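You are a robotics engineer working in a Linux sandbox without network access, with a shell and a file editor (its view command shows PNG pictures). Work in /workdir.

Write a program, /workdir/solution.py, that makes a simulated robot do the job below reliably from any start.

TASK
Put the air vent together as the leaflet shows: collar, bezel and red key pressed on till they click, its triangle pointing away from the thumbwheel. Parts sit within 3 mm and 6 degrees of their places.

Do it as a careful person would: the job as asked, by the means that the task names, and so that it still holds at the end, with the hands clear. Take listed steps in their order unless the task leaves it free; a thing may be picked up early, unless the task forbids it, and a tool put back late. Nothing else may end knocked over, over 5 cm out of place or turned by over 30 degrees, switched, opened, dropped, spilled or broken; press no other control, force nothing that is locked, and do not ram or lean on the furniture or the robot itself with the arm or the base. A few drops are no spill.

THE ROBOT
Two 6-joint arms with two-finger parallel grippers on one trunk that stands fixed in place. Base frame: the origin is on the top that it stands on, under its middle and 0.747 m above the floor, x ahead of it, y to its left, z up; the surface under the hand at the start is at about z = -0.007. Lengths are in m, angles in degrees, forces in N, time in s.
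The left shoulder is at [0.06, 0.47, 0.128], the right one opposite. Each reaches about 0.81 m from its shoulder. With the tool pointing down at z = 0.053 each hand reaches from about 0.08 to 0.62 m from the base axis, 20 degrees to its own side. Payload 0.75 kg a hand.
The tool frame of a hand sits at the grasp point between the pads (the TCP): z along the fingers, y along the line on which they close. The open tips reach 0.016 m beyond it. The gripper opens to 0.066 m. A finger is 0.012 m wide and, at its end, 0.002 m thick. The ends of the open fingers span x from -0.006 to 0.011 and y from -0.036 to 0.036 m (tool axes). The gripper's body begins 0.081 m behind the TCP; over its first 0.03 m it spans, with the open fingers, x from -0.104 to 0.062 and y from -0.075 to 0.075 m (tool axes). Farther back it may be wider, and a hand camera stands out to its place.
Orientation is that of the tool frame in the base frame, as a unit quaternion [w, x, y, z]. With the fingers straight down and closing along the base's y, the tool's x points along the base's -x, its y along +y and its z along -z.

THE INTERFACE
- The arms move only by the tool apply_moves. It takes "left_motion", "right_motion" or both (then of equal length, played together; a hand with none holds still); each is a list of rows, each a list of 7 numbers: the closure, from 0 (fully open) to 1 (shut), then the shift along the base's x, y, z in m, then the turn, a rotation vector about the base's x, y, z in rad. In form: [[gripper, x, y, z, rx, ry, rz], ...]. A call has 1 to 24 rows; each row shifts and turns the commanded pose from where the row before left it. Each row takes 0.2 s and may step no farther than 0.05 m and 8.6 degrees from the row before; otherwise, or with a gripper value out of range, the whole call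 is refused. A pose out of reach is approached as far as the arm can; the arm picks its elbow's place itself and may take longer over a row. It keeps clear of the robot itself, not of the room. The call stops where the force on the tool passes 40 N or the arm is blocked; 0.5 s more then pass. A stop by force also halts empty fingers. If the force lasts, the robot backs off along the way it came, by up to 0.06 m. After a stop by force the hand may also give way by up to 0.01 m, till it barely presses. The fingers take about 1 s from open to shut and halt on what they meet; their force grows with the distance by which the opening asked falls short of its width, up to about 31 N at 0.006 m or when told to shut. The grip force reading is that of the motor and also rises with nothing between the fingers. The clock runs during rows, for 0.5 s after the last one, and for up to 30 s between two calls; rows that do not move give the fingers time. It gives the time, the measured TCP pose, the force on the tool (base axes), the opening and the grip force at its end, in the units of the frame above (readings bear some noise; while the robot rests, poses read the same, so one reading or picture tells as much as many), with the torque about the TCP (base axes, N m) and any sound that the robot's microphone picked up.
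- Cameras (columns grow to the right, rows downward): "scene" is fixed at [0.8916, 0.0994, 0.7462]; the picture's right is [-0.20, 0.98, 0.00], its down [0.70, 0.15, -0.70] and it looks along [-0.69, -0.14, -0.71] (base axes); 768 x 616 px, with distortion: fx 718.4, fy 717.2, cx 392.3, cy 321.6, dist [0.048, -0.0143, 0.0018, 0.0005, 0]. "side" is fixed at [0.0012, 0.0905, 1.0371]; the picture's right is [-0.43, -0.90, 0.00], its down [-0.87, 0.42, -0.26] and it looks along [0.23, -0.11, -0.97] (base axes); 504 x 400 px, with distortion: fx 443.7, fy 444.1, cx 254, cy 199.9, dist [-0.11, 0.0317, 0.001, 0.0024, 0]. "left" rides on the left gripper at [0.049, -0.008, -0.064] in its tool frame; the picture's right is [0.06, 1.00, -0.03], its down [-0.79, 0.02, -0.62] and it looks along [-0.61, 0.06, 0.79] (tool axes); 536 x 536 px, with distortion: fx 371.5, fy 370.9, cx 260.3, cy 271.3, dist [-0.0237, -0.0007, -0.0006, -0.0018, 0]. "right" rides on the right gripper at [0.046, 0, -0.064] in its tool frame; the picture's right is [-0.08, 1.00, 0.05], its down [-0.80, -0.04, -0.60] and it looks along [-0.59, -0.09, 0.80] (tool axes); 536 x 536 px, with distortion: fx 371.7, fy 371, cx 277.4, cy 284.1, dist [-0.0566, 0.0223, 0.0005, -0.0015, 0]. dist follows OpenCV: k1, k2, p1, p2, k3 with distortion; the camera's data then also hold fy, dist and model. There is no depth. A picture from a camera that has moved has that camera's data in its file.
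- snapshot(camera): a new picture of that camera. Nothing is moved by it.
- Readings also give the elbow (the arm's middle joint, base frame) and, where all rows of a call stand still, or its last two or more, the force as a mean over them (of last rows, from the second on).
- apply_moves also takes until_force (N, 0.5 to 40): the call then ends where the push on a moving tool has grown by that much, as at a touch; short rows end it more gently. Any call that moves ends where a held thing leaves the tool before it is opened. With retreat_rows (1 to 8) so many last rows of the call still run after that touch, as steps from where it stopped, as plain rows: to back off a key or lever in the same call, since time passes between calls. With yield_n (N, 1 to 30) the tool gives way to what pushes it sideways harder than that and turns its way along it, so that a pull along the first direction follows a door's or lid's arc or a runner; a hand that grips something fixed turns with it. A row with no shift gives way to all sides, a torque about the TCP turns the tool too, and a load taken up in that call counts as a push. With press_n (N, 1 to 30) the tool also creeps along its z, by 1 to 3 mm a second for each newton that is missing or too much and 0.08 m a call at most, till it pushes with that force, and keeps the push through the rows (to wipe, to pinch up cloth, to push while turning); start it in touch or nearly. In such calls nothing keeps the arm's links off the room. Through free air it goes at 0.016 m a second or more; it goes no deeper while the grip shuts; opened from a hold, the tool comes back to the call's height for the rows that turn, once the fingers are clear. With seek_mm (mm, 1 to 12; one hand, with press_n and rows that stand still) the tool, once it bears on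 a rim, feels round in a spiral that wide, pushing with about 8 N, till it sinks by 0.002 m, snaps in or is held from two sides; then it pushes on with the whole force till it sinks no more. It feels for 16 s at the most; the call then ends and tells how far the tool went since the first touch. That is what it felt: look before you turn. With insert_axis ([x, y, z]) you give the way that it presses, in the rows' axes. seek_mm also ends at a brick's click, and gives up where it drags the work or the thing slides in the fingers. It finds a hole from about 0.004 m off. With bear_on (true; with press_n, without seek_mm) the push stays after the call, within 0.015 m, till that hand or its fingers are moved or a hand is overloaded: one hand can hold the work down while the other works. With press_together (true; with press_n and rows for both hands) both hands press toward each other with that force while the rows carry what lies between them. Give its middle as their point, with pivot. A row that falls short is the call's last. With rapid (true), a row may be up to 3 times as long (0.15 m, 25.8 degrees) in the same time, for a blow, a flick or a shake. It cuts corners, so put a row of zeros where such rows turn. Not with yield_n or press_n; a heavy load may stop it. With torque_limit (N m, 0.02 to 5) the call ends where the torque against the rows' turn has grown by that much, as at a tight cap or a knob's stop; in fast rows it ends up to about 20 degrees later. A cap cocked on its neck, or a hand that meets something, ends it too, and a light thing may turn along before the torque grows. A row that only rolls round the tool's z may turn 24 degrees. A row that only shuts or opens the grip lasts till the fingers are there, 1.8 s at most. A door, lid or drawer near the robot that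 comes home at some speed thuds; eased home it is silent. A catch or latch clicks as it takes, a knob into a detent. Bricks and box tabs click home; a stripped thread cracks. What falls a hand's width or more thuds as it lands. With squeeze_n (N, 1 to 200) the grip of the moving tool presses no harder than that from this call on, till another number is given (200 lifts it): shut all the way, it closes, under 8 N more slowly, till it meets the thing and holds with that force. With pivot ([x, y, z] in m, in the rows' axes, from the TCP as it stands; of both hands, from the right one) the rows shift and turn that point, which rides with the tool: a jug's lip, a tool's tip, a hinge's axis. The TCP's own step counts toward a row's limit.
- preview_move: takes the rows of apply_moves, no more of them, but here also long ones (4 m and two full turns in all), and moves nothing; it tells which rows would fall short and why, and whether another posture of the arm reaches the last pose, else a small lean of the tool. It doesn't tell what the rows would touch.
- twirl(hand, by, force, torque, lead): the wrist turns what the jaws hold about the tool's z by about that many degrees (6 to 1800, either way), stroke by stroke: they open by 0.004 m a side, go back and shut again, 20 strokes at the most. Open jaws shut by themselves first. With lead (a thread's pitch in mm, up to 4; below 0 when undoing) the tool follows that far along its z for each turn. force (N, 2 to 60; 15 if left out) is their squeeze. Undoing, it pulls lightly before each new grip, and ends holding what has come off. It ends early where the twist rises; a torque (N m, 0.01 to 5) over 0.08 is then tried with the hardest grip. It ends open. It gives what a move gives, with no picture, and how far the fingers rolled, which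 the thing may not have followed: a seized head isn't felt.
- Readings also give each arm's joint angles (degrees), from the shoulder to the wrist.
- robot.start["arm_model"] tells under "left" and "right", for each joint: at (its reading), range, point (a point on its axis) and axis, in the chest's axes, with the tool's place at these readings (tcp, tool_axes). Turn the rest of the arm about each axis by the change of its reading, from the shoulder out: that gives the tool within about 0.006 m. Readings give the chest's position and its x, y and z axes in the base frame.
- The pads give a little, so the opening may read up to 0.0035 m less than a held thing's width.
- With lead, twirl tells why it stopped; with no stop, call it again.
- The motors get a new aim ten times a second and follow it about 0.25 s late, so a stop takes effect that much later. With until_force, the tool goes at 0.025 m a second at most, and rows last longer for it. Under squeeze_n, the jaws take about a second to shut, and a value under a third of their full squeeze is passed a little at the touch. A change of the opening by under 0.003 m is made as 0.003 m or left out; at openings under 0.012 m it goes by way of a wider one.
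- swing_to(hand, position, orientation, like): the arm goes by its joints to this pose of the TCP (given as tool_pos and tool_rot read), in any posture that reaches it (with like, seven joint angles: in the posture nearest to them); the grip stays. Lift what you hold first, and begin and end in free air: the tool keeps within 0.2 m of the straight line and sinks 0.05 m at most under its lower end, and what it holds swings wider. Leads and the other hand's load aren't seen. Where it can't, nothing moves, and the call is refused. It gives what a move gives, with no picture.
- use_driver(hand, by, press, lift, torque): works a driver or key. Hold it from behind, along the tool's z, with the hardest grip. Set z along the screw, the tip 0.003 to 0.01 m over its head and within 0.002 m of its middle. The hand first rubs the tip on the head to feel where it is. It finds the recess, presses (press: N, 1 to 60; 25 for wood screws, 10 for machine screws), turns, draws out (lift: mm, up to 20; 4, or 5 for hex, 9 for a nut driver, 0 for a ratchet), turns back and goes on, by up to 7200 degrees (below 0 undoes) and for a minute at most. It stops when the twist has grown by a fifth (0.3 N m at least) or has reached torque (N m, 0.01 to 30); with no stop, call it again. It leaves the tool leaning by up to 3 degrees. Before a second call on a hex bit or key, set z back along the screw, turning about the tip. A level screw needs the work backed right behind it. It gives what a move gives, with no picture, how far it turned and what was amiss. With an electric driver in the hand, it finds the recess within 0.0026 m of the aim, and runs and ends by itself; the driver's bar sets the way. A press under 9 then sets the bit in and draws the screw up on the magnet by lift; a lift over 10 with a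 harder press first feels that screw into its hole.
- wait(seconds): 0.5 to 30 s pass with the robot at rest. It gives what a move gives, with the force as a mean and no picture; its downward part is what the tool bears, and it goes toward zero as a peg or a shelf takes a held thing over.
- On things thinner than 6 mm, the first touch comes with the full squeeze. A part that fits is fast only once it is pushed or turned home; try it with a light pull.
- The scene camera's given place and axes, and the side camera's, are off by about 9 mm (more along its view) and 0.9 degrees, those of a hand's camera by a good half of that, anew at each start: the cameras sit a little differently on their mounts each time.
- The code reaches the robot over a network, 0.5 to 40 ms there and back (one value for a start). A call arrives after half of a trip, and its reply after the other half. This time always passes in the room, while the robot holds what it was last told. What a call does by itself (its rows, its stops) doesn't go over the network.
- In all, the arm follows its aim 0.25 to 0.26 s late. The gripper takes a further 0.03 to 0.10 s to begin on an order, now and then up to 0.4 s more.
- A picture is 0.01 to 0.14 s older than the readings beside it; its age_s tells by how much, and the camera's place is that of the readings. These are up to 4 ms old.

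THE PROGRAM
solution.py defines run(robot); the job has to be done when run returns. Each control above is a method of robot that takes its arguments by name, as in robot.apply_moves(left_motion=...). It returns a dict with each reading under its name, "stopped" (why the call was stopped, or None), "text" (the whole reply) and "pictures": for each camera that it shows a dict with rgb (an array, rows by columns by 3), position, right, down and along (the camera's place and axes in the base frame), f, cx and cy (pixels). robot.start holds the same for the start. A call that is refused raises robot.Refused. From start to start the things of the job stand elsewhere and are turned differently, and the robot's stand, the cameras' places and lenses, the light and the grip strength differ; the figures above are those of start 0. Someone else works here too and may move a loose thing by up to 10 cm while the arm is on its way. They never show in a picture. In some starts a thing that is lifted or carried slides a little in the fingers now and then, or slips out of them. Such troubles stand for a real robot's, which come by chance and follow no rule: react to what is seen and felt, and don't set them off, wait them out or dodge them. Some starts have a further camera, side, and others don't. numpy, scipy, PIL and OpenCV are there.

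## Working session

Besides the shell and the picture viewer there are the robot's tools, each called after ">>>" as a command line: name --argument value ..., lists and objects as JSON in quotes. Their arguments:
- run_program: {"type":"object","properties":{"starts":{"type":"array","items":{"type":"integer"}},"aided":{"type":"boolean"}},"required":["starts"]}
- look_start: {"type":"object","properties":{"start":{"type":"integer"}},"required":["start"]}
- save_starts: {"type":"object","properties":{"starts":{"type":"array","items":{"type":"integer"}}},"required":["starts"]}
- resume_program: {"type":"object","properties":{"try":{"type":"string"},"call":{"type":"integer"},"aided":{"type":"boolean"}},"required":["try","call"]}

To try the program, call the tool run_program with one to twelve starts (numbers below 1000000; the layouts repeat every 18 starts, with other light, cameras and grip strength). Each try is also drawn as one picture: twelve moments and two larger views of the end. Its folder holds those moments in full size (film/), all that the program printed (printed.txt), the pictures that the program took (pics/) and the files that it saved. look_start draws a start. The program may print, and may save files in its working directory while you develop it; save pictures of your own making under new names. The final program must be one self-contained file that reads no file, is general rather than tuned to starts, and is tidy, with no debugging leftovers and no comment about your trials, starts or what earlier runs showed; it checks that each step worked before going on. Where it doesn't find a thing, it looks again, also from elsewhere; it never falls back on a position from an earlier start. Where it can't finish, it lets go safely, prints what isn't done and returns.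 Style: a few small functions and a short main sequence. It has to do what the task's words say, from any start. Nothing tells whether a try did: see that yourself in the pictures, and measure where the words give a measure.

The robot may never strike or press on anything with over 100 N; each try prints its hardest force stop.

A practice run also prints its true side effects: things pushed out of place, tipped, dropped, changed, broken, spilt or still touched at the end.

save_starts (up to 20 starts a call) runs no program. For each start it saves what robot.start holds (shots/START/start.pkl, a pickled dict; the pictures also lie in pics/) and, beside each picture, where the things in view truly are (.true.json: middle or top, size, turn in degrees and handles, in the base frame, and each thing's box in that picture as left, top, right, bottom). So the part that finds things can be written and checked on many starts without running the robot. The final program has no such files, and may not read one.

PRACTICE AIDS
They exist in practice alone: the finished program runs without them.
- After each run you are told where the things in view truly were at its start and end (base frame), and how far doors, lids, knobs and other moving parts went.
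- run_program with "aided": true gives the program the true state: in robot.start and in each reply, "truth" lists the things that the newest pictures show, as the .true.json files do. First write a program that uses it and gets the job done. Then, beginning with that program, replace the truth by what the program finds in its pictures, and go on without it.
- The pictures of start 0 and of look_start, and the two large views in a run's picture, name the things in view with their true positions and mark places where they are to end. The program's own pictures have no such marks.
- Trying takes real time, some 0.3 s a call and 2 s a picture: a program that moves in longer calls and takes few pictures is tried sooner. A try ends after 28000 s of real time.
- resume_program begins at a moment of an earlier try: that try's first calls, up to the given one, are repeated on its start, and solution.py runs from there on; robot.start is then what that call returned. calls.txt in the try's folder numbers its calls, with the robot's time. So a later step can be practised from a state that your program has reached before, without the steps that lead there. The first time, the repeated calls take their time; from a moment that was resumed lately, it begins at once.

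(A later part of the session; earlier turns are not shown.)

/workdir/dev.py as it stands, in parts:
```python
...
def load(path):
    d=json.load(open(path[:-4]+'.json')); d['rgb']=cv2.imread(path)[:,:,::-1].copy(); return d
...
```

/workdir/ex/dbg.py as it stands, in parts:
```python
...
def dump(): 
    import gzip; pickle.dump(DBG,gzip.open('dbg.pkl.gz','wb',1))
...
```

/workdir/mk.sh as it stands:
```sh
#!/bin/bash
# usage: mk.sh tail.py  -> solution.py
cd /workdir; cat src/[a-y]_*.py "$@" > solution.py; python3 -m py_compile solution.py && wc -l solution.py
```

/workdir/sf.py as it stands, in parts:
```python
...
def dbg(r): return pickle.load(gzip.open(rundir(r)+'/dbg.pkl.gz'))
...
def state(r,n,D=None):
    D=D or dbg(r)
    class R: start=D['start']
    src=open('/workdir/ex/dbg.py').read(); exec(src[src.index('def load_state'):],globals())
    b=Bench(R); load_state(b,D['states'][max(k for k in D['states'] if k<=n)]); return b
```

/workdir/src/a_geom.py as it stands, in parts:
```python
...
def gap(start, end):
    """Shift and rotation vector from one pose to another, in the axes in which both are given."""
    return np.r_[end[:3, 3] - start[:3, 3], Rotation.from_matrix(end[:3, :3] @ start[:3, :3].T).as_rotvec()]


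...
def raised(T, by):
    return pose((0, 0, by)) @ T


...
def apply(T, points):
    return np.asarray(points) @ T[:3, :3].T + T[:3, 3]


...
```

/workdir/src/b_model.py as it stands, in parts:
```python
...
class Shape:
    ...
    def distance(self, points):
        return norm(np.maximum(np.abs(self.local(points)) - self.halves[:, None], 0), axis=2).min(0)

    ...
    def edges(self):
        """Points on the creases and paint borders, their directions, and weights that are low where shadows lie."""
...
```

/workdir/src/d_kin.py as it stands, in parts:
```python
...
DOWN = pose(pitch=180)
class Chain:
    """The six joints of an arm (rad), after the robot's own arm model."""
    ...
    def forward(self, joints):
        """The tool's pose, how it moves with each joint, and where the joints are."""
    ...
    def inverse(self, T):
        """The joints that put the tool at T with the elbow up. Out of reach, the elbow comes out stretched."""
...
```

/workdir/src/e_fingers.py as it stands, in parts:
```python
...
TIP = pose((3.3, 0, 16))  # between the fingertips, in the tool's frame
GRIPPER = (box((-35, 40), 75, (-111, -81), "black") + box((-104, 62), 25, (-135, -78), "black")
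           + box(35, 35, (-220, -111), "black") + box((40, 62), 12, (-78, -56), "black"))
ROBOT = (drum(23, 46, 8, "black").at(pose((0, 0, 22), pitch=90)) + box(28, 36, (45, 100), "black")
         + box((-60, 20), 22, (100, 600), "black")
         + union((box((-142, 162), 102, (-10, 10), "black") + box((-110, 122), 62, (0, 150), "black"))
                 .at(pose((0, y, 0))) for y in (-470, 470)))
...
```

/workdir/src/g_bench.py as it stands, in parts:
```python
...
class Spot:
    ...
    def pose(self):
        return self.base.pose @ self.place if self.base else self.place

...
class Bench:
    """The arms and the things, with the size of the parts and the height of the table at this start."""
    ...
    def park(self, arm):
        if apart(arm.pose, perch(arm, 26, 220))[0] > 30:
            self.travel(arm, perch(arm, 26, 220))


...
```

```bash
cd /workdir && python3 hl.py 022_start331 712 800 bezel | cut -c1-150 | grep -v rows | awk 'NR<4 || NR>14'; python3 - <<'E'
from sf import *
r='022_start331'; D=dbg(r); b=state(r,766,D); print(b.scale)
for m in D['misfit']:
    if m[2]=='bezel': print(m[0],m[3:])
E
```

```text
715 true ([308.0, 257.0, 1.0], 82, 0)
715 fit bezel 305.2 256.7  -6.5   0.1  -0.1  82.4 0.73 moved  -1.1   1.3   1.4   0.0   0.0   0.0 #166 
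716 r 346.3 266.4  29.9 |  -0.2  -0.2   2.4   0.4   0.1   0.1 | F 0 3 4 w18.6  
733 fit bezel   1.0  -6.6  96.5   7.3   2.4   0.4 0.81 moved   0.3  -0.2   2.2   1.4  -0.2   0.4 #169 
734 r  17.8 -47.1  89.5 |  -1.0  -1.9  -0.6  -0.1  -0.4   0.0 | F 7 -4 -1 w6.6  
735 r  17.9 -45.5  88.3 |  -1.3  -1.2   3.1   0.2  -0.1   0.2 | F -5 3 2 w6.6  
736 r  19.1 -43.9  81.2 |  -0.4  -0.4   1.0  -0.0   0.1  -0.2 | F -1 0 4 w6.6  
737 r  19.7 -44.1  76.9 |   0.5  -0.3  -0.2   0.1  -0.1  -0.1 | F -1 -0 4 w6.6  
738 r  19.3 -43.8  72.7 |  -0.1  -0.1  -0.3   0.1  -0.0  -0.1 | F -2 1 5 w6.6  
739 r  19.8 -43.9  69.7 |   0.3  -0.4   0.7   0.0  -0.2  -0.0 | F -1 1 4 w6.6  
740 r  15.9 -38.4  69.6 |  -0.7   0.9  -0.1   0.5  -0.1   0.1 | F 17 -11 -0 w6.6  
741 r  15.8 -38.5  69.3 |  -0.7   0.9   2.4   0.6   0.2   0.2 | F 21 -12 3 w6.6  
742 r  15.8 -38.5  69.3 |  -0.7   0.9   2.4   0.6   0.2   0.2 | F 7 -6 6 w6.6  
743 r  15.8 -38.5  69.3 |  -0.7   0.9   2.4   0.6   0.2   0.2 | F 9 -7 7 w6.6  
744 r  15.7 -38.6  68.3 |  -0.6   0.8   3.0   0.7  -0.3   0.3 | F 19 -13 4 w6.6  
745 r  15.7 -38.6  68.3 |  -0.6   0.8   2.9   0.7  -0.4   0.3 | F -2 -3 12 w6.6  
746 r  15.6 -38.6  66.5 |  -0.7   0.8   1.2   1.1  -0.1   0.3 | F -6 -2 6 w6.9  
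747 r  17.9 -38.9  66.0 |   0.0   0.4   0.6   0.9  -0.5   0.1 | F -16 2 5 w6.6  
748 r  19.1 -38.6  66.1 |   1.3   0.4   0.2   1.6  -1.4   0.5 | F 9 -14 5 w6.9  
749 r  19.2 -38.6  66.0 |   1.3   0.4  -0.1   1.6  -1.3   0.4 | F -18 0 3 w6.6  
750 r  19.2 -38.6  66.0 |   1.3   0.4  -0.1   1.6  -1.3   0.4 | F -7 -5 6 w6.6  
751 r  19.2 -38.4  66.6 |   1.3   0.1   0.6   0.9  -1.0   0.2 | F 10 -9 2 w6.6  
752 r  19.1 -38.6  66.5 |   2.1   0.7   1.0   0.0  -0.5   0.1 | F -6 4 7 w6.6  
753 r  19.1 -38.7  66.5 |   2.0   0.6  -0.0  -0.2  -0.2  -0.0 | F 2 -0 4 w6.6  
754 r  19.0 -38.5  66.5 |   1.9   0.8  -0.0  -0.2  -0.2  -0.1 | F -5 4 7 w6.6  
756 true ([4.0, 2.0, 76.0], -1, 3)
758 fit bezel   2.3  -0.6  65.9   2.9   1.9  -0.1 0.77 moved   0.5   0.1   3.2   3.3   2.3  -0.1 #172 misfit 9.9
759 r  18.8 -41.3  72.1 |  -0.1  -1.3  -0.4   0.0  -0.4  -0.1 | F 1 -0 -6 w6.6  
760 r  18.7 -42.4  74.9 |  -0.2  -2.5  -2.5  -0.2  -0.6   0.0 | F -2 0 -7 w6.6  
761 r  18.6 -42.6  79.8 |  -0.3  -2.6  -2.6  -0.3  -0.7   0.1 | F -3 2 -7 w6.6  
762 r  18.7 -42.6  86.1 |  -0.2  -2.6  -1.3  -0.3  -0.7   0.1 | F -3 2 -6 w6.6  
764 true ([4.0, -3.0, 95.0], -1, 5)
765 true ([4.0, -3.0, 94.0], -1, 5)
766 fit bezel   2.8  -5.2  84.4   5.4   1.5  -0.0 0.82 moved   0.0   0.0  -0.5  -0.0  -0.2  -0.0 #175 
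767 r  20.2 -44.4  76.9 |   1.2  -1.0  -3.4  -0.3  -1.0   0.1 | F -17 9 -1 w6.6  
768 r  19.9 -44.5  77.8 |   0.9  -1.1  -2.6  -0.1  -0.4   0.1 | F -9 6 -3 w6.6  
769 r  18.8 -44.0  81.3 |  -0.2  -0.6   0.9   0.1  -0.1  -0.1 | F -8 5 -4 w6.6  
770 r  18.9 -43.7  79.8 |   0.0   0.1   2.6   0.2   0.1  -0.2 | F -2 2 4 w6.6  
771 r  19.0 -43.5  74.1 |   0.0   0.1   0.9   0.3  -0.2   0.0 | F -1 0 4 w6.6  
772 r  19.0 -44.2  69.5 |   0.0  -0.8   0.4   0.1  -0.1  -0.0 | F -1 1 4 w6.6  
773 r  18.3 -44.7  69.1 |  -0.8  -1.2  -0.4   0.1   0.1  -0.1 | F -3 2 -1 w6.6  
774 r  18.4 -44.3  69.1 |  -0.6  -0.9   0.0  -0.0   0.2  -0.1 | F -5 1 -1 w6.6  
775 r  18.8 -44.1  69.0 |  -0.2  -0.7  -0.1   0.1   0.1   0.3 | F 2 -2 -3 w6.6  
776 r  15.1 -34.5  72.5 |  -0.9   4.8   3.4   1.0   0.4  -0.2 | F 13 -7 -2 w6.6  
777 r  15.5 -33.5  71.9 |  -0.5   5.8   2.5   1.2   0.4  -0.0 | F -8 4 3 w6.6  
778 r  15.8 -34.9  70.7 |  -0.3   4.4   1.4   1.2   0.2   0.1 | F -7 3 2 w6.6  
779 r  15.4 -33.1  70.5 |  -0.6   6.2   3.5   1.3   0.7  -0.0 | F 13 -8 3 w6.6  
780 r  15.1 -34.0  70.0 |  -0.9   5.3   3.0   1.3   0.7   0.1 | F 10 -5 4 w6.6  
781 r  15.0 -33.7  70.1 |  -1.0   5.6   3.1   1.2   0.6   0.4 | F 6 -3 7 w6.6  
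782 r  14.5 -30.0  70.1 |  -0.9   6.5   2.3   1.4   0.6   0.4 | F 13 -7 3 w6.6  
783 r  14.5 -29.9  70.0 |  -1.3   9.4   4.6   1.9   1.2   0.6 | F 10 -7 6 w6.6  
784 r  14.5 -30.0  69.9 |  -1.3   9.2   4.5   1.6   0.8   0.4 | F 10 -7 11 w6.6  
785 r  14.5 -30.1  69.7 |  -1.3   9.2   4.3   1.9   0.6   0.4 | F -3 0 14 w6.6  
786 r  18.9 -29.8  69.3 |   3.0   4.9   1.8   0.8  -0.7  -0.4 | F -5 -0 2 w6.6  
787 r  19.2 -30.0  69.1 |   1.9   9.3   3.7   1.9  -0.2  -0.2 | F -8 2 3 w6.6  
788 r  19.2 -30.1  69.1 |   1.9   9.2   3.7   1.7  -0.1  -0.2 | F 1 -2 5 w6.6  
789 r  19.2 -30.2  69.1 |   1.9   9.1   3.7   1.7  -0.1  -0.2 | F -15 6 10 w6.6  
790 r  19.2 -29.9  69.2 |   0.9   4.6   1.9   2.1  -0.8  -0.1 | F 5 -10 4 w6.6  
791 r  19.3 -30.1  69.3 |   1.9   8.8   3.8   2.7  -0.3  -0.1 | F 3 -9 6 w6.6  
792 r  19.3 -30.1  69.2 |   1.9   8.8   3.7   2.6  -0.5  -0.1 | F 3 -8 8 w6.6  
793 r  19.3 -30.1  69.1 |   1.9   8.8   3.6   2.7  -0.4  -0.1 | F -16 2 17 w6.6  
794 r  19.4 -29.9  69.6 |   1.1   4.4   2.0   1.4  -0.3  -0.1 | F 11 -10 0 w6.6  
795 r  19.3 -30.3  69.6 |   2.0   8.1   3.5   1.6  -0.1  -0.4 | F 10 -9 2 w6.6  
796 r  19.4 -30.3  69.6 |   2.1   8.2   3.5   1.5  -0.1  -0.4 | F -2 -1 9 w6.6  
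797 r  19.4 -30.3  69.5 |   2.1   8.2   3.4   1.5  -0.1  -0.4 | F -10 4 15 w6.6  
798 r  19.3 -30.4  69.5 |   1.3   4.4   1.9   0.7   0.0  -0.2 | F 1 1 6 w6.6  
799 r  19.0 -31.0  69.7 |   2.5   8.2   4.0   0.7   0.3  -0.3 | F 7 -3 7 w6.6  
800 r  19.0 -31.2  69.7 |   2.4   8.0   4.0   0.7   0.3  -0.2 | F 9 -3 10 w6.6  
0.9818019880632167
758 (np.float64(9.942358388155355), array([ 2.26, -0.59,  4.83,  2.93,  1.9 , -0.07]), np.float64(0.7674370632280331))
805 (np.float64(7.469994665917298), array([ 2.7 ,  7.58,  6.49,  0.69,  0.3 , -0.35]), np.float64(0.83466037136286))
843 (np.float64(6.510589744892002), array([ 0.74, -0.63,  4.05,  0.6 , -1.28,  0.02]), np.float64(0.736222363003042))
882 (np.float64(1.4566010976960087), array([ 1.1 ,  0.48,  0.63, -0.6 , -0.25,  0.  ]), np.float64(0.8228782771754493))
889 (np.float64(1.10724182773302), array([ 0.28,  0.15,  0.52,  0.15, -0.3 ,  0.12]), np.float64(0.8690088325203462))
```

```bash
cd /workdir && cp -r src old/src_022 && cat > ex/prev.py <<'E'


def run(robot):
    import pickle
    bench=Bench(robot); arm=bench.arms[1]; out=[]
    bench.park(bench.arms[0]); bench.park(arm)
    def pv(poses):
        T=arm.chain.forward(arm.aim)[0]; rows=[]
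        for P in poses:
            s=gap(T,P); rows.append([0.8,*(s[:3]/1000),*s[3:]]); T=P
        return robot.preview_move(right_motion=rows)
    V=pose((128.3,-333.9,16.3),-15)
    for pitch in (0,12,-12,24,-24,36,-36):
        for flip in (0,180):
            T=V@pose((0,0,-4),flip,pitch)@DOWN@inv(TIP)
            r=pv([raised(T,120),raised(T,35),T])
            print(pitch,flip,np.round(np.degrees(arm.chain.inverse(T))),r['text'][:330].replace('\n',' / '))
    print({k:v for k,v in r.items() if k!='text'})
    rng=np.random.default_rng(0)
    while len(out)<900:
        rad,ang=rng.uniform(110,260),rng.uniform(10,125)
        T=pose((60+rad*np.cos(np.radians(ang)),-470+rad*np.sin(np.radians(ang)),rng.uniform(0,60) if rng.random()<.6 else rng.uniform(60,170)),rng.uniform(0,360),rng.uniform(-36,36))@DOWN@inv(TIP)
        q=arm.chain.inverse(T)
        if not np.all((q>arm.chain.ranges[:,0]+.08)&(q<arm.chain.ranges[:,1]-.08)) or q[4]<.26: continue
        way=[arm.chain.forward(x)[0] for x in np.linspace(arm.aim,q,5)[1:]]
        out.append((T,q,pv(way)['text']))
    pickle.dump(out,open('pv.pkl','wb'))
E
./mk.sh ex/prev.py
```

```text
1383 solution.py
```

>>> run_program --starts '[329]' --aided true

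```text
start 329: the program ran to its end; ended at 27 s after 916 calls; force stops 0; side effects: none; picture: runs/023_start329/film.png
truly, at the start (base frame, m): short vane middle [0.159, -0.212, 0.012], turned 165.0 degrees; short vane middle [0.15, -0.243, 0.012], turned 165.0 degrees; short vane middle [0.142, -0.274, 0.012], turned 165.0 degrees; short vane middle [0.134, -0.304, 0.012], turned 165.0 degrees; short vane middle [0.125, -0.335, 0.012], turned 165.0 degrees; long slat middle [0.134, 0.224, 0.012], turned 92.0 degrees; tabbed slat middle [0.163, 0.225, 0.015], turned -88.0 degrees; long slat middle [0.104, 0.223, 0.012], turned 92.0 degrees; long slat middle [0.193, 0.225, 0.012], turned -88.0 degrees; thumbwheel middle [0.137, -0.075, 0.008], turned 92.0 degrees; vent collar middle [0.401, 0.222, 0.009], turned -89.0 degrees; vent bezel middle [0.371, -0.31, 0.0], turned -81.0 degrees; hazard key middle [0.151, 0.064, -0.003], turned -91.0 degrees; wheel stand middle [0.397, -0.052, 0.005], turned -144.0 degrees; vent housing middle [0.252, -0.039, 0.017], turned -94.0 degrees; leaflet middle [0.574, -0.093, 0.124], turned -91.0 degrees
truly, at the end (base frame, m): short vane middle [0.159, -0.212, 0.012], turned 165.0 degrees; short vane middle [0.15, -0.243, 0.012], turned 165.0 degrees; short vane middle [0.142, -0.274, 0.012], turned 165.0 degrees; short vane middle [0.134, -0.304, 0.012], turned 165.0 degrees; short vane middle [0.125, -0.335, 0.012], turned 165.0 degrees; long slat middle [0.134, 0.224, 0.012], turned 92.0 degrees; tabbed slat middle [0.163, 0.225, 0.015], turned -88.0 degrees; long slat middle [0.104, 0.223, 0.012], turned 92.0 degrees; long slat middle [0.193, 0.225, 0.012], turned -88.0 degrees; thumbwheel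 middle [0.137, -0.075, 0.008], turned 92.0 degrees; vent collar middle [0.401, 0.222, 0.009], turned -89.0 degrees; vent bezel middle [0.371, -0.31, 0.0], turned -81.0 degrees; hazard key middle [0.151, 0.064, -0.003], turned -91.0 degrees; vane stand middle [0.142, -0.274, 0.005], turned -15.0 degrees; slat stand middle [0.149, 0.224, 0.005], turned -88.0 degrees; vent housing middle [0.252, -0.039, 0.017], turned -94.0 degrees
short by 0.016 m and 0.0 degrees; no clear posture reaches the last pose from here; it does with the tool turned by [-23.0, 6.0, 18.0] degrees about the base axes)", 'truth': [{'name': 'short vane', 'centre': [0.159, -0.212, 0.012], 'size': [0.079, 0.005, 0.028], 'yaw': 165.0, 'tilt': 0, 'foot_top_z': [-0.002, 0.026]}, {'name': 'short vane', 'centre': [0.15, -0.243, 0.012], 'size': [0.079, 0.005, 0.028], 'yaw': 165.0, 'tilt': 0, 'foot_top_z': [-0.002, 0.026]}, {'name': 'short vane', 'centre': [0.142, -0.274, 0.012], 'size': [0.079, 0.005, 0.028], 'yaw': 165.0, 'tilt': 0, 'foot_top_z': [-0.002, 0.026]}, {'name': 'short vane', 'centre': [0.134, -0.304, 0.012], 'size': [0.079, 0.005, 0.028], 'yaw': 165.0, 'tilt': 0, 'foot_top_z': [-0.002, 0.026]}, {'name': 'short vane', 'centre': [0.125, -0.335, 0.012], 'size': [0.079, 0.005, 0.028], 'yaw': 165.0, 'tilt': 0, 'foot_top_z': [-0.002, 0.026]}, {'name': 'long slat', 'centre': [0.134, 0.224, 0.012], 'size': [0.143, 0.005, 0.028], 'yaw': 92.0, 'tilt': 0, 'foot_top_z': [-0.002, 0.026]}, {'name': 'tabbed slat', 'centre': [0.163, 0.225, 0.015], 'size': [0.143, 0.008, 0.034], 'yaw': -88.0, 'tilt': 0, 'foot_top_z': [-0.002, 0.032]}, {'name': 'long slat', 'centre': [0.104, 0.223, 0.012], 'size': [0.143, 0.005, 0.028], 'yaw': 92.0, 'tilt': 0, 'foot_top_z': [-0.002, 0.026]}, {'name': 'long slat', 'centre': [0.193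, 0.225, 0.012], 'size': [0.143, 0.005, 0.028], 'yaw': -88.0, 'tilt': 0, 'foot_top_z': [-0.002, 0.026]}, {'name': 'thumbwheel', 'centre': [0.137, -0.075, 0.008], 'size': [0.032, 0.034, 0.034], 'yaw': 92.0, 'tilt': 0, 'foot_top_z': [-0.009, 0.025]}, {'name': 'vent collar', 'centre': [0.401, 0.222, 0.009], 'size': [0.184, 0.087, 0.036], 'yaw': -89.0, 'tilt': 0, 'foot_top_z': [-0.009, 0.027]}, {'name': 'vent bezel', 'centre': [0.371, -0.31, 0.0], 'size': [0.184, 0.087, 0.019], 'yaw': -81.0, 'tilt': 0, 'foot_top_z': [-0.009, 0.01]}, {'name': 'hazard key', 'centre': [0.151, 0.064, -0.003], 'size': [0.024, 0.021, 0.013], 'yaw': -91.0, 'tilt': 0, 'foot_top_z': [-0.009, 0.004]}, {'name': 'vane stand', 'centre': [0.142, -0.274, 0.005], 'size': [0.081, 0.159, 0.028], 'yaw': -15.0, 'tilt': 0, 'foot_top_z': [-0.009, 0.019]}, {'name': 'slat stand', 'centre': [0.149, 0.224, 0.005], 'size': [0.145, 0.121, 0.028], 'yaw': -88.0, 'tilt': 0, 'foot_top_z': [-0.009, 0.019]}, {'name': 'vent housing', 'centre': [0.252, -0.039, 0.017], 'size': [0.178, 0.081, 0.036], 'yaw': -94.0, 'tilt': 0, 'foot_top_z': [-0.001, 0.035]}], 'pictures': {}}
```

```bash
cd /workdir && head -14 runs/023_start329/printed.txt | sed "s/the arm would meet the robot's body/BODY/g" | cut -c1-260; sed -n 15p runs/023_start329/printed.txt | cut -c1-300; python3 - <<'E'
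import pickle,re,collections
O=pickle.load(open('runs/023_start329/pv.pkl','rb'))
print(collections.Counter(re.sub(r'[-\d.]+','N',t)[:150] for _,_,t in O).most_common(8))
E
```

```text
0 0 [ 62. -25. 156.   0.  49.  77.] right hand would fall short: row 2, 3 (row 2: BODY; short by 0.018 m and 0.0 degrees; no clear posture reaches the last pose from here; it does with the tool turned by [-29.0, 8.0, 0.0] degrees about the base axes)
0 180 [  65.  -25.  156.    0.   49. -100.] right hand would fall short: row 2, 3 (row 2: BODY; short by 0.015 m and 0.0 degrees; no clear posture reaches the last pose from here; it does with the tool turned by [-26.0, -15.0, 0.0] degrees about the base axes)
12 0 [ 47. -20. 154.  13.  53.  53.] right hand would fall short: row 2, 3 (row 2: BODY; short by 0.016 m and 0.0 degrees; no clear posture reaches the last pose from here; it does with the tool turned by [-28.0, 8.0, 6.0] degrees about the base axes)
12 180 [ 82. -25. 157. -16.  50. -73.] right hand would fall short: row 2, 3 (row 2: BODY; short by 0.015 m and 0.0 degrees; no clear posture reaches the last pose from here; it does with the tool turned by [-26.0, -15.0, -4.0] degrees about the base axes)
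-12 0 [ 79. -25. 157. -16.  50. 105.] right hand would fall short: row 2, 3 (row 2: BODY; short by 0.018 m and 0.0 degrees; no clear posture reaches the last pose from here; it does with the tool turned by [-28.0, 8.0, -6.0] degrees about the base axes)
-12 180 [  49.  -21.  154.   14.   53. -125.] right hand would fall short: row 2, 3 (row 2: BODY; short by 0.015 m and 0.0 degrees; no clear posture reaches the last pose from here; it does with the tool turned by [-25.0, -15.0, 4.0] degrees about the base axe
24 0 [ 36. -12. 151.  22.  59.  37.] right hand would fall short: row 2, 3 (row 2: BODY; short by 0.017 m and 0.0 degrees; no clear posture reaches the last pose from here; it does with the tool turned by [-27.0, 7.0, 12.0] degrees about the base axes)
24 180 [ 97. -19. 157. -28.  55. -49.] right hand would fall short: row 2, 3 (row 2: BODY; short by 0.016 m and 0.0 degrees; no clear posture reaches the last pose from here; it does with the tool turned by [-24.0, -16.0, -9.0] degrees about the base axes)
-24 0 [ 95. -20. 157. -28.  55. 128.] right hand would fall short: row 2, 3 (row 2: BODY; short by 0.023 m and 0.0 degrees; no clear posture reaches the last pose from here; it does with the tool turned by [-26.0, 7.0, -12.0] degrees about the base axes)
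-24 180 [  37.  -13.  151.   22.   59. -142.] right hand would fall short: row 2, 3 (row 2: BODY; short by 0.016 m and 0.0 degrees; no clear posture reaches the last pose from here; it does with the tool turned by [-24.0, -16.0, 9.0] degrees about the base axe
36 0 [ 28.  -2. 147.  26.  66.  26.] right hand would fall short: row 2, 3 (row 2: BODY; short by 0.021 m and 0.0 degrees; no clear posture reaches the last pose from here; it does with the tool turned by [-12.0, 3.0, 9.0] degrees about the base axes)
36 180 [108.  -9. 155. -34.  61. -32.] right hand would fall short: row 2, 3 (row 2: BODY; short by 0.023 m and 0.0 degrees; no clear posture reaches the last pose from here; it does with the tool turned by [-22.0, -16.0, -12.0] degrees about the base axes)
-36 0 [107. -11. 155. -35.  61. 146.] right hand would fall short: row 2, 3 (row 2: BODY; short by 0.022 m and 0.0 degrees; no clear posture reaches the last pose from here; it does with the tool turned by [-23.0, 6.0, -18.0] degrees about the base axes)
-36 180 [  29.   -4.  148.   26.   66. -153.] right hand would fall short: row 2, 3 (row 2: BODY; short by 0.016 m and 0.0 degrees; no clear posture reaches the last pose from here; it does with the tool turned by [-23.0, 6.0, 18.0] degrees about the base axes
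{'stopped': None, 'right hand would fall short': "row 2, 3 (row 2: the arm would meet the robot's body; short by 0.016 m and 0.0 degrees; no clear posture reaches the last pose from here; it does with the tool turned by [-23.0, 6.0, 18.0] degrees about the base axes)", 'truth': [{'name': 'short vane
[('every row is in reach', 702), ("right hand would fall short: row N (row N: the arm would meet the robot's body; short by N m and N degrees; no clear posture reaches the last pose fro", 197), ("right hand would fall short: row N, N (row N: the arm would meet the robot's body; short by N m and N degrees; no clear posture reaches the last pose ", 1)]
```

```bash
cd /workdir && cat > t_pv.py <<'E'
from sf import *
O=pickle.load(open('runs/023_start329/pv.pkl','rb')); D=dbg('022_start329'); ch=Chain(D['start'],'right')
bad=np.array(['short' in t for _,_,t in O]); Q=np.degrees([q for _,q,_ in O]); Ts=np.array([T for T,_,_ in O])
W=np.array([ch.forward(q)[2][4] for _,q,_ in O]); S=ch.points[1]
print(ch.lengths, ch.points)
feat={'elbow':Q[:,2],'wrist r':norm((W-S)[:,:2],axis=1),'wrist z':W[:,2],'tcp r':norm((Ts[:,:3,3]-S)[:,:2],axis=1),'tcp z':Ts[:,2,3],'q5':Q[:,4],'q6':Q[:,5],'q1':Q[:,0],'q2':Q[:,1],'q4':Q[:,3],
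 'x':Ts[:,0,3],'y':Ts[:,1,3],'far':np.array([ROBOT.distance(apply(T,GRIPPER.edges()[0][::6])).min() for T in Ts]),
 'body r':np.array([norm((apply(T,GRIPPER.edges()[0][::3])-S)[:,:2],axis=1).min() for T in Ts]), 'mid r':np.array([norm((apply(T,[0,0,-95])-S)[:2]) for T in Ts])}
im=np.full((1000,1500,3),255,np.uint8)
for k,(a,b) in enumerate([('elbow','q5'),('x','y'),('tcp r','tcp z'),('mid r','q6'),('far','elbow'),('body r','tcp z')]):
    x,y=feat[a],feat[b]; ox,oy=k%3*500,k//3*500
    cv2.rectangle(im,(ox,oy),(ox+500,oy+500),(0,0,0)); cv2.putText(im,'%s %.0f..%.0f / %s %.0f..%.0f'%(a,x.min(),x.max(),b,y.min(),y.max()),(ox+4,oy+16),0,.55,(0,0,0))
    for u,v,c in zip(x,y,bad): cv2.circle(im,(int(ox+10+480*(u-x.min())/np.ptp(x)),int(oy+490-460*(v-y.min())/np.ptp(y))),2,(0,0,255) if c else (0,160,0),-1)
cv2.imwrite('v/f.png',im)
E
python3 t_pv.py
```

```text
[305.93 299.96 199.72] [[  59.9 -470.1   79.9]
 [  59.9 -470.1  127.9]
 [  64.  -468.9  433.8]
 [ 253.  -414.7  470.3]
 [ 347.5 -387.6  488.5]
 [ 346.2 -388.2  383.8]]
```

View /workdir/v/f.png

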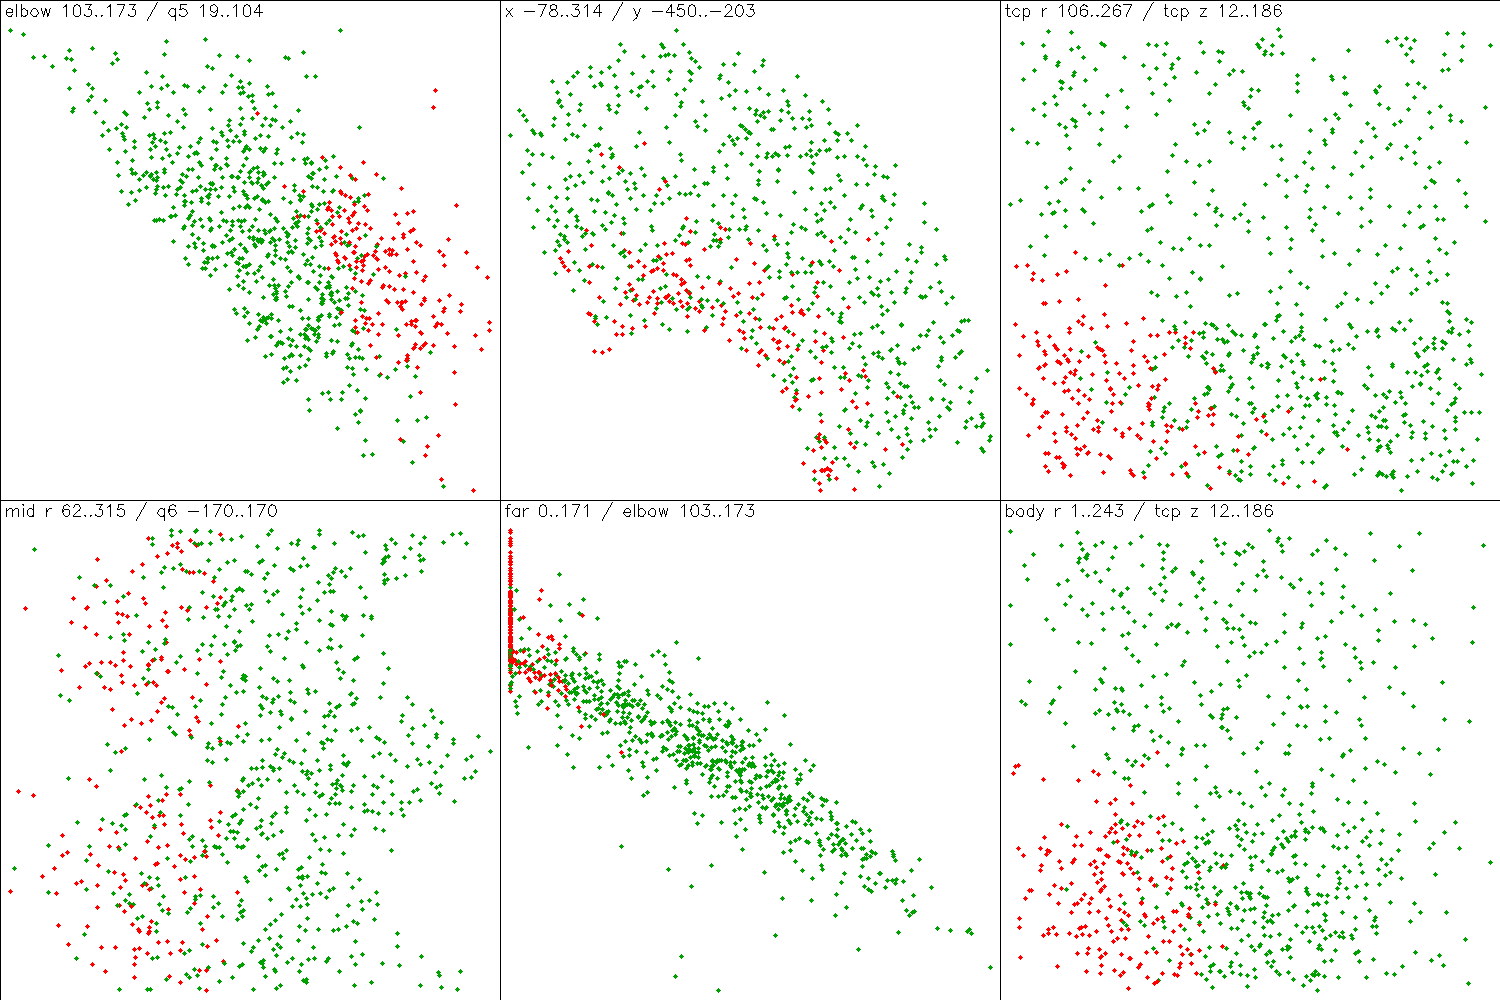

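```bash
cd /workdir && cat >> t_pv.py <<'E'
from scipy.optimize import minimize, differential_evolution
def bd(P,lo,hi): return norm(np.maximum(np.maximum(lo-P,P-hi),0),axis=-1)
def pt(v): return Ts[:,:3,3]+Ts[:,:3,:3]@np.array(v,float)
plate=(np.array([-142,-572,-10]),np.array([162,-368,10]))
for t in (16,0,-20,-40,-60,-80):
    d=bd(pt([0,0,t]),*plate); e=[((d<x)!=bad).sum() for x in range(150)]; print(t,np.argmin(e),min(e))
def f(x):
    lo,hi=np.array([-142,-470-x[1],-10]),np.array([x[0],-470+x[1],x[2]])
    d=np.min([bd(pt([0,0,t]),lo,hi) for t in np.linspace(x[3],-150,8)],0)-x[4]
    return d
cost=lambda x:np.sum(1/(1+np.exp(np.clip(np.where(bad,-1,1)*f(x)/1.5,-30,30))))
r=differential_evolution(cost,[(100,220),(60,160),(0,130),(-60,20),(5,90)],seed=1,maxiter=150); print(r.x,r.fun,((f(r.x)<0)!=bad).sum())
for i in np.flatnonzero((f(r.x)<0)!=bad): print(bad[i],'%.0f'%f(r.x)[i],Ts[i,:3,3].round(),Q[i].round())
E
python3 t_pv.py | head -50
```

```text
[305.93 299.96 199.72] [[  59.9 -470.1   79.9]
 [  59.9 -470.1  127.9]
 [  64.  -468.9  433.8]
 [ 253.  -414.7  470.3]
 [ 347.5 -387.6  488.5]
 [ 346.2 -388.2  383.8]]
16 59 86
0 63 94
-20 80 98
-40 92 107
-60 115 118
-80 123 124
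[144.64  88.55  92.22 -60.    66.17] 49.5692372696537 46
True 16 [  23. -348.  102.] [120. -16. 139.  -8.  88. 167.]
False -6 [ 201. -371.   50.] [ 47. -20. 148. -13.  59. -53.]
True 8 [  -3. -270.   54.] [ 98. -38. 166.  28.  21. 139.]
False -3 [  10. -336.   45.] [124.  -7. 143. -10.  73. 166.]
True 16 [  67. -327.   96.] [ 70. -37. 149.  13.  71.  76.]
False -5 [   6. -292.   44.] [118. -38. 164. -19.  33.  39.]
True 6 [  48. -318.   70.] [ 86. -34. 152.   7.  60. -79.]
False -23 [ 132. -321.   38.] [ 57. -36. 162.  10.  40. -30.]
False -4 [ 153. -341.   44.] [ 74. -13. 146. -17.  65. 148.]
False -19 [ 168. -391.   67.] [ 41. -22. 147.  -4.  72. 169.]
False -3 [  84. -336.   37.] [ 74. -15. 148.   4.  65.   9.]
True 2 [  38. -332.   50.] [  83.  -17.  148.   12.   68. -155.]
False -13 [ 199. -338.   38.] [  14.  -26.  161.   43.   43. -103.]
False -5 [ 161. -326.   57.] [ 48. -24. 149.   8.  56.  78.]
False -16 [ -37. -319.   40.] [146. -15. 149. -25.  57. 127.]
False -22 [  21. -343.   50.] [ 107.  -33.  156.    0.   59. -170.]
False -26 [ 132. -331.   27.] [ 61. -31. 161.   2.  42. -12.]
True 1 [ 107. -326.   60.] [107. -18. 151. -28.  70. 139.]
False -7 [ -40. -321.   54.] [129. -26. 151.  -6.  52.  61.]
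False -2 [ 176. -409.   99.] [ 59. -24. 145. -20.  83. 145.]
False -19 [ 152. -333.   35.] [ 55. -25. 154.   2.  49. 140.]
True 5 [  49. -285.   25.] [129. -13. 156. -44.  52. 132.]
True 1 [ -15. -311.   20.] [106. -22. 157.  13.  41. 113.]
False -23 [ 178. -339.   68.] [   7.  -33.  160.   43.   58. -111.]
False -10 [ 157. -333.   46.] [ 56. -22. 149.  -2.  57. 163.]
True 3 [ 200. -425.   59.] [ 38. -10. 143. -15.  75. -22.]
False -17 [ 204. -398.   74.] [ 29. -56. 164.  -3.  45.   6.]
True 5 [  67. -304.   65.] [ 57. -28. 154.  29.  61.  67.]
False -16 [ 177. -373.   21.] [ 50.  -6. 146.  -9.  63. -15.]
True 16 [ 229. -428.   40.] [ -12.  -21.  154.   28.   54. -116.]
False -30 [ 171. -365.   37.] [ 46. -22. 152.  -2.  55. 160.]
True 4 [  98. -310.   18.] [ 82. -21. 156.  -6.  44.  75.]
False -2 [  49. -341.   64.] [  83.  -22.  148.    8.   72. -159.]
False -25 [ 149. -365.   45.] [ 50. -11. 144.   0.  70.   0.]
False -8 [ 163. -333.   64.] [  55.  -29.  151.   -2.   56. -153.]
True 8 [  12. -277.   42.] [100. -35. 163.  10.  26. 163.]
False -14 [ -26. -343.   36.] [ 119.  -16.  149.    5.   60. -164.]
```

```bash
cd /workdir && cat > t_sight.py <<'E'
from sf import *
S=collections.defaultdict(list); Wt=collections.defaultdict(list)
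for d in sorted(sum((glob.glob(f'runs/{a}*') for a in sys.argv[1:]),[])):
    r=os.path.basename(d)
    try: D=dbg(r)
    except Exception: continue
    for i,f in enumerate(D['fits']):
        if f['kind']: (S if len(f['views'])==1 else Wt)[f['kind']].append((f['fit'][1],r[:3]+'_'+r[9:],i,f['fit'][2],gap(f['guess'],f['fit'][0])*[1,1,1,57,57,57]))
for name,X in (('sight',S),('watch',Wt)):
  for k,v in X.items():
    v.sort(key=lambda x:x[0]); print(name,k,len(v),np.percentile([x[0] for x in v],[10,50,90]),'sd',np.median(np.abs([x[4] for x in v]),0)*1.48,' '.join('%.2f(%s#%d)'%x[:3] for x in [x for x in v if '022_325' not in x[1]][:5]))
E
python3 t_sight.py 017 018 019 022; python3 - <<'E'
import json,glob,numpy as np
out=[]
for d in glob.glob('/workdir/shots/*'):
    T={}
    for f in glob.glob(d+'/pics/*.true.json'):
        for t in json.load(open(f))['things']: T[t['name'],tuple(t['centre'])]=t
    c=[(np.hypot(t['centre'][0]-.06,abs(t['centre'][1])-.47),t['name'],t['centre'][:2],t['yaw'],d.split('/')[-1]) for t in T.values() if any(w in t['name'] for w in('short vane','long slat','tabbed','key','thumb','collar','bezel'))]
    out.append(min(c))
for o in sorted(out)[:14]: print('%.3f'%o[0],*o[1:])
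print(len(out))
E
```

```text
sight vane stand 145 [0.67 0.74 0.8 ] sd [0.5  0.56 0.37 0.17 0.11 0.19] 0.56(017_304#18) 0.59(017_304#39) 0.60(019_317#29) 0.60(017_304#50) 0.61(017_311#35)
sight collar 42 [0.53 0.76 0.83] sd [1.58 1.7  1.45 0.21 0.21 0.19] 0.47(017_301#73) 0.62(017_307#70) 0.67(019_317#91) 0.68(017_303#82) 0.72(018_303#82)
sight slat stand 114 [0.73 0.79 0.88] sd [0.67 0.84 0.35 0.16 0.32 0.18] 0.69(019_316#110) 0.69(017_303#93) 0.69(017_311#90) 0.70(019_319#84) 0.70(019_316#96)
sight thumbwheel 35 [0.72 0.82 0.88] sd [1.67 1.24 0.62 0.02 0.03 1.92] 0.33(017_310#164) 0.34(018_310#152) 0.67(019_319#140) 0.72(022_331#152) 0.73(017_304#162)
sight bezel 31 [0.69 0.79 0.86] sd [1.38 1.11 0.54 0.17 0.18 0.17] 0.44(017_300#205) 0.48(022_327#154) 0.64(019_320#154) 0.69(022_330#229) 0.71(017_307#151)
sight key 39 [0.83 0.88 0.91] sd [1.59 1.27 1.7  0.05 0.07 0.8 ] 0.01(019_317#195) 0.20(017_311#186) 0.81(018_313#207) 0.81(017_311#187) 0.84(019_315#175)
watch vane 494 [0.56 0.65 0.7 ] sd [0.78 0.23 0.65 0.67 0.7  0.38] 0.43(022_330#85) 0.43(022_327#21) 0.46(018_303#30) 0.46(017_310#77) 0.46(017_303#30)
watch collar 139 [0.53 0.67 0.78] sd [0.34 0.55 0.79 0.39 0.43 0.18] 0.47(017_306#76) 0.49(017_301#76) 0.51(017_303#85) 0.53(018_303#85) 0.54(022_327#76)
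watch tabbed slat 88 [0.7  0.78 0.83] sd [0.17 0.84 0.66 0.69 0.64 0.21] 0.66(022_330#110) 0.68(017_305#123) 0.68(019_320#87) 0.68(017_305#117) 0.69(018_312#110)
watch slat 284 [0.69 0.81 0.88] sd [0.22 0.57 0.84 0.76 0.81 0.17] 0.47(017_303#110) 0.58(017_303#119) 0.59(019_320#118) 0.59(017_310#139) 0.60(019_316#152)
watch thumbwheel 104 [0.48 0.58 0.75] sd [0.91 0.45 1.25 0.9  1.48 0.28] 0.24(017_310#168) 0.41(022_330#184) 0.44(019_318#173) 0.45(018_300#155) 0.45(022_328#146)
watch bezel 129 [0.6  0.77 0.82] sd [0.28 0.61 0.88 0.42 0.85 0.18] 0.45(017_300#169) 0.46(017_304#186) 0.47(017_300#195) 0.48(017_304#183) 0.50(017_300#209)
watch key 119 [0.7  0.79 0.84] sd [0.29 0.13 0.61 0.43 1.35 0.18] 0.00(017_303#239) 0.00(017_303#243) 0.59(017_301#198) 0.61(019_319#178) 0.61(019_319#174)
0.137 thumbwheel [0.109, -0.342] -151.0 17
0.137 thumbwheel [0.109, -0.342] -151.0 215
0.137 thumbwheel [0.109, -0.342] -151.0 233
0.137 thumbwheel [0.109, -0.342] -151.0 35
0.150 short vane [0.125, -0.335] 165.0 203
0.150 short vane [0.125, -0.335] 165.0 221
0.150 short vane [0.125, -0.335] 165.0 23
0.150 short vane [0.125, -0.335] 165.0 239
0.150 short vane [0.125, -0.335] 165.0 5
0.160 short vane [0.184, -0.369] 21.0 202
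0.160 short vane [0.184, -0.369] 21.0 22
0.160 short vane [0.184, -0.369] 21.0 238
0.160 short vane [0.184, -0.369] 21.0 4
0.161 short vane [0.185, -0.369] 21.0 220
76
```

```bash
cd /workdir && head -3 runs/017_start311/printed.txt; grep -H "^thumb" runs/*_start{17,35,323,305}/printed.txt; python3 - <<'E'
from sf import *
for r in ('017_start311','017_start305','022_start328'):
    D=dbg(r); best=[]
    for n,_,k,o in D['moves']:
        if 'out of reach' in o['text']: print(r,n,[l for l in o['text'].split('\n') if 'out of reach' in l])
        p=np.array(o['right_tool_pos'])*1000
        if p[2]<60: best.append((round(np.hypot(p[0]-60,p[1]+470)),n,p,o['right_joint angles'],o['right_gripper_width']))
    best=[b for b in best if b[0]<min(x[0] for x in best)+12]
    print(r,min(best,key=lambda b:b[2][2]), D['start']['chest position'])
E
```

```text
vane 55 R:0.0 p4.3 p1.3 i1.5
vane 133 R:0.0 p1.2 i0.7
vane 184 R:0.7 p2.3 i0.4
runs/017_start305/printed.txt:thumbwheel 761 R:1.9 p4.7 p2.9 i1.0
017_start311 (153, 293, array([ 139.3, -338.7,   26.1]), [27.4, -2.0, 0.0, 146.8, 25.8, 67.3, 23.8], 0.0144) [0.0, -0.0002, 0.1281]
017_start305 (150, 771, array([ 108.4, -328.1,   30.9]), [93.5, 0.2, 0.0, 142.0, -17.4, 72.1, -15.1], 0.0107) [-0.0, 0.0001, 0.1281]
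022_start328 (171, 65, array([ 190.6, -359.4,   26.4]), [29.8, -2.4, 0.0, 140.4, 9.8, 66.0, 2.4], 0.0022) [-0.0, -0.0002, 0.1281]grep: runs/*_start35/printed.txt: No such file or directory
```

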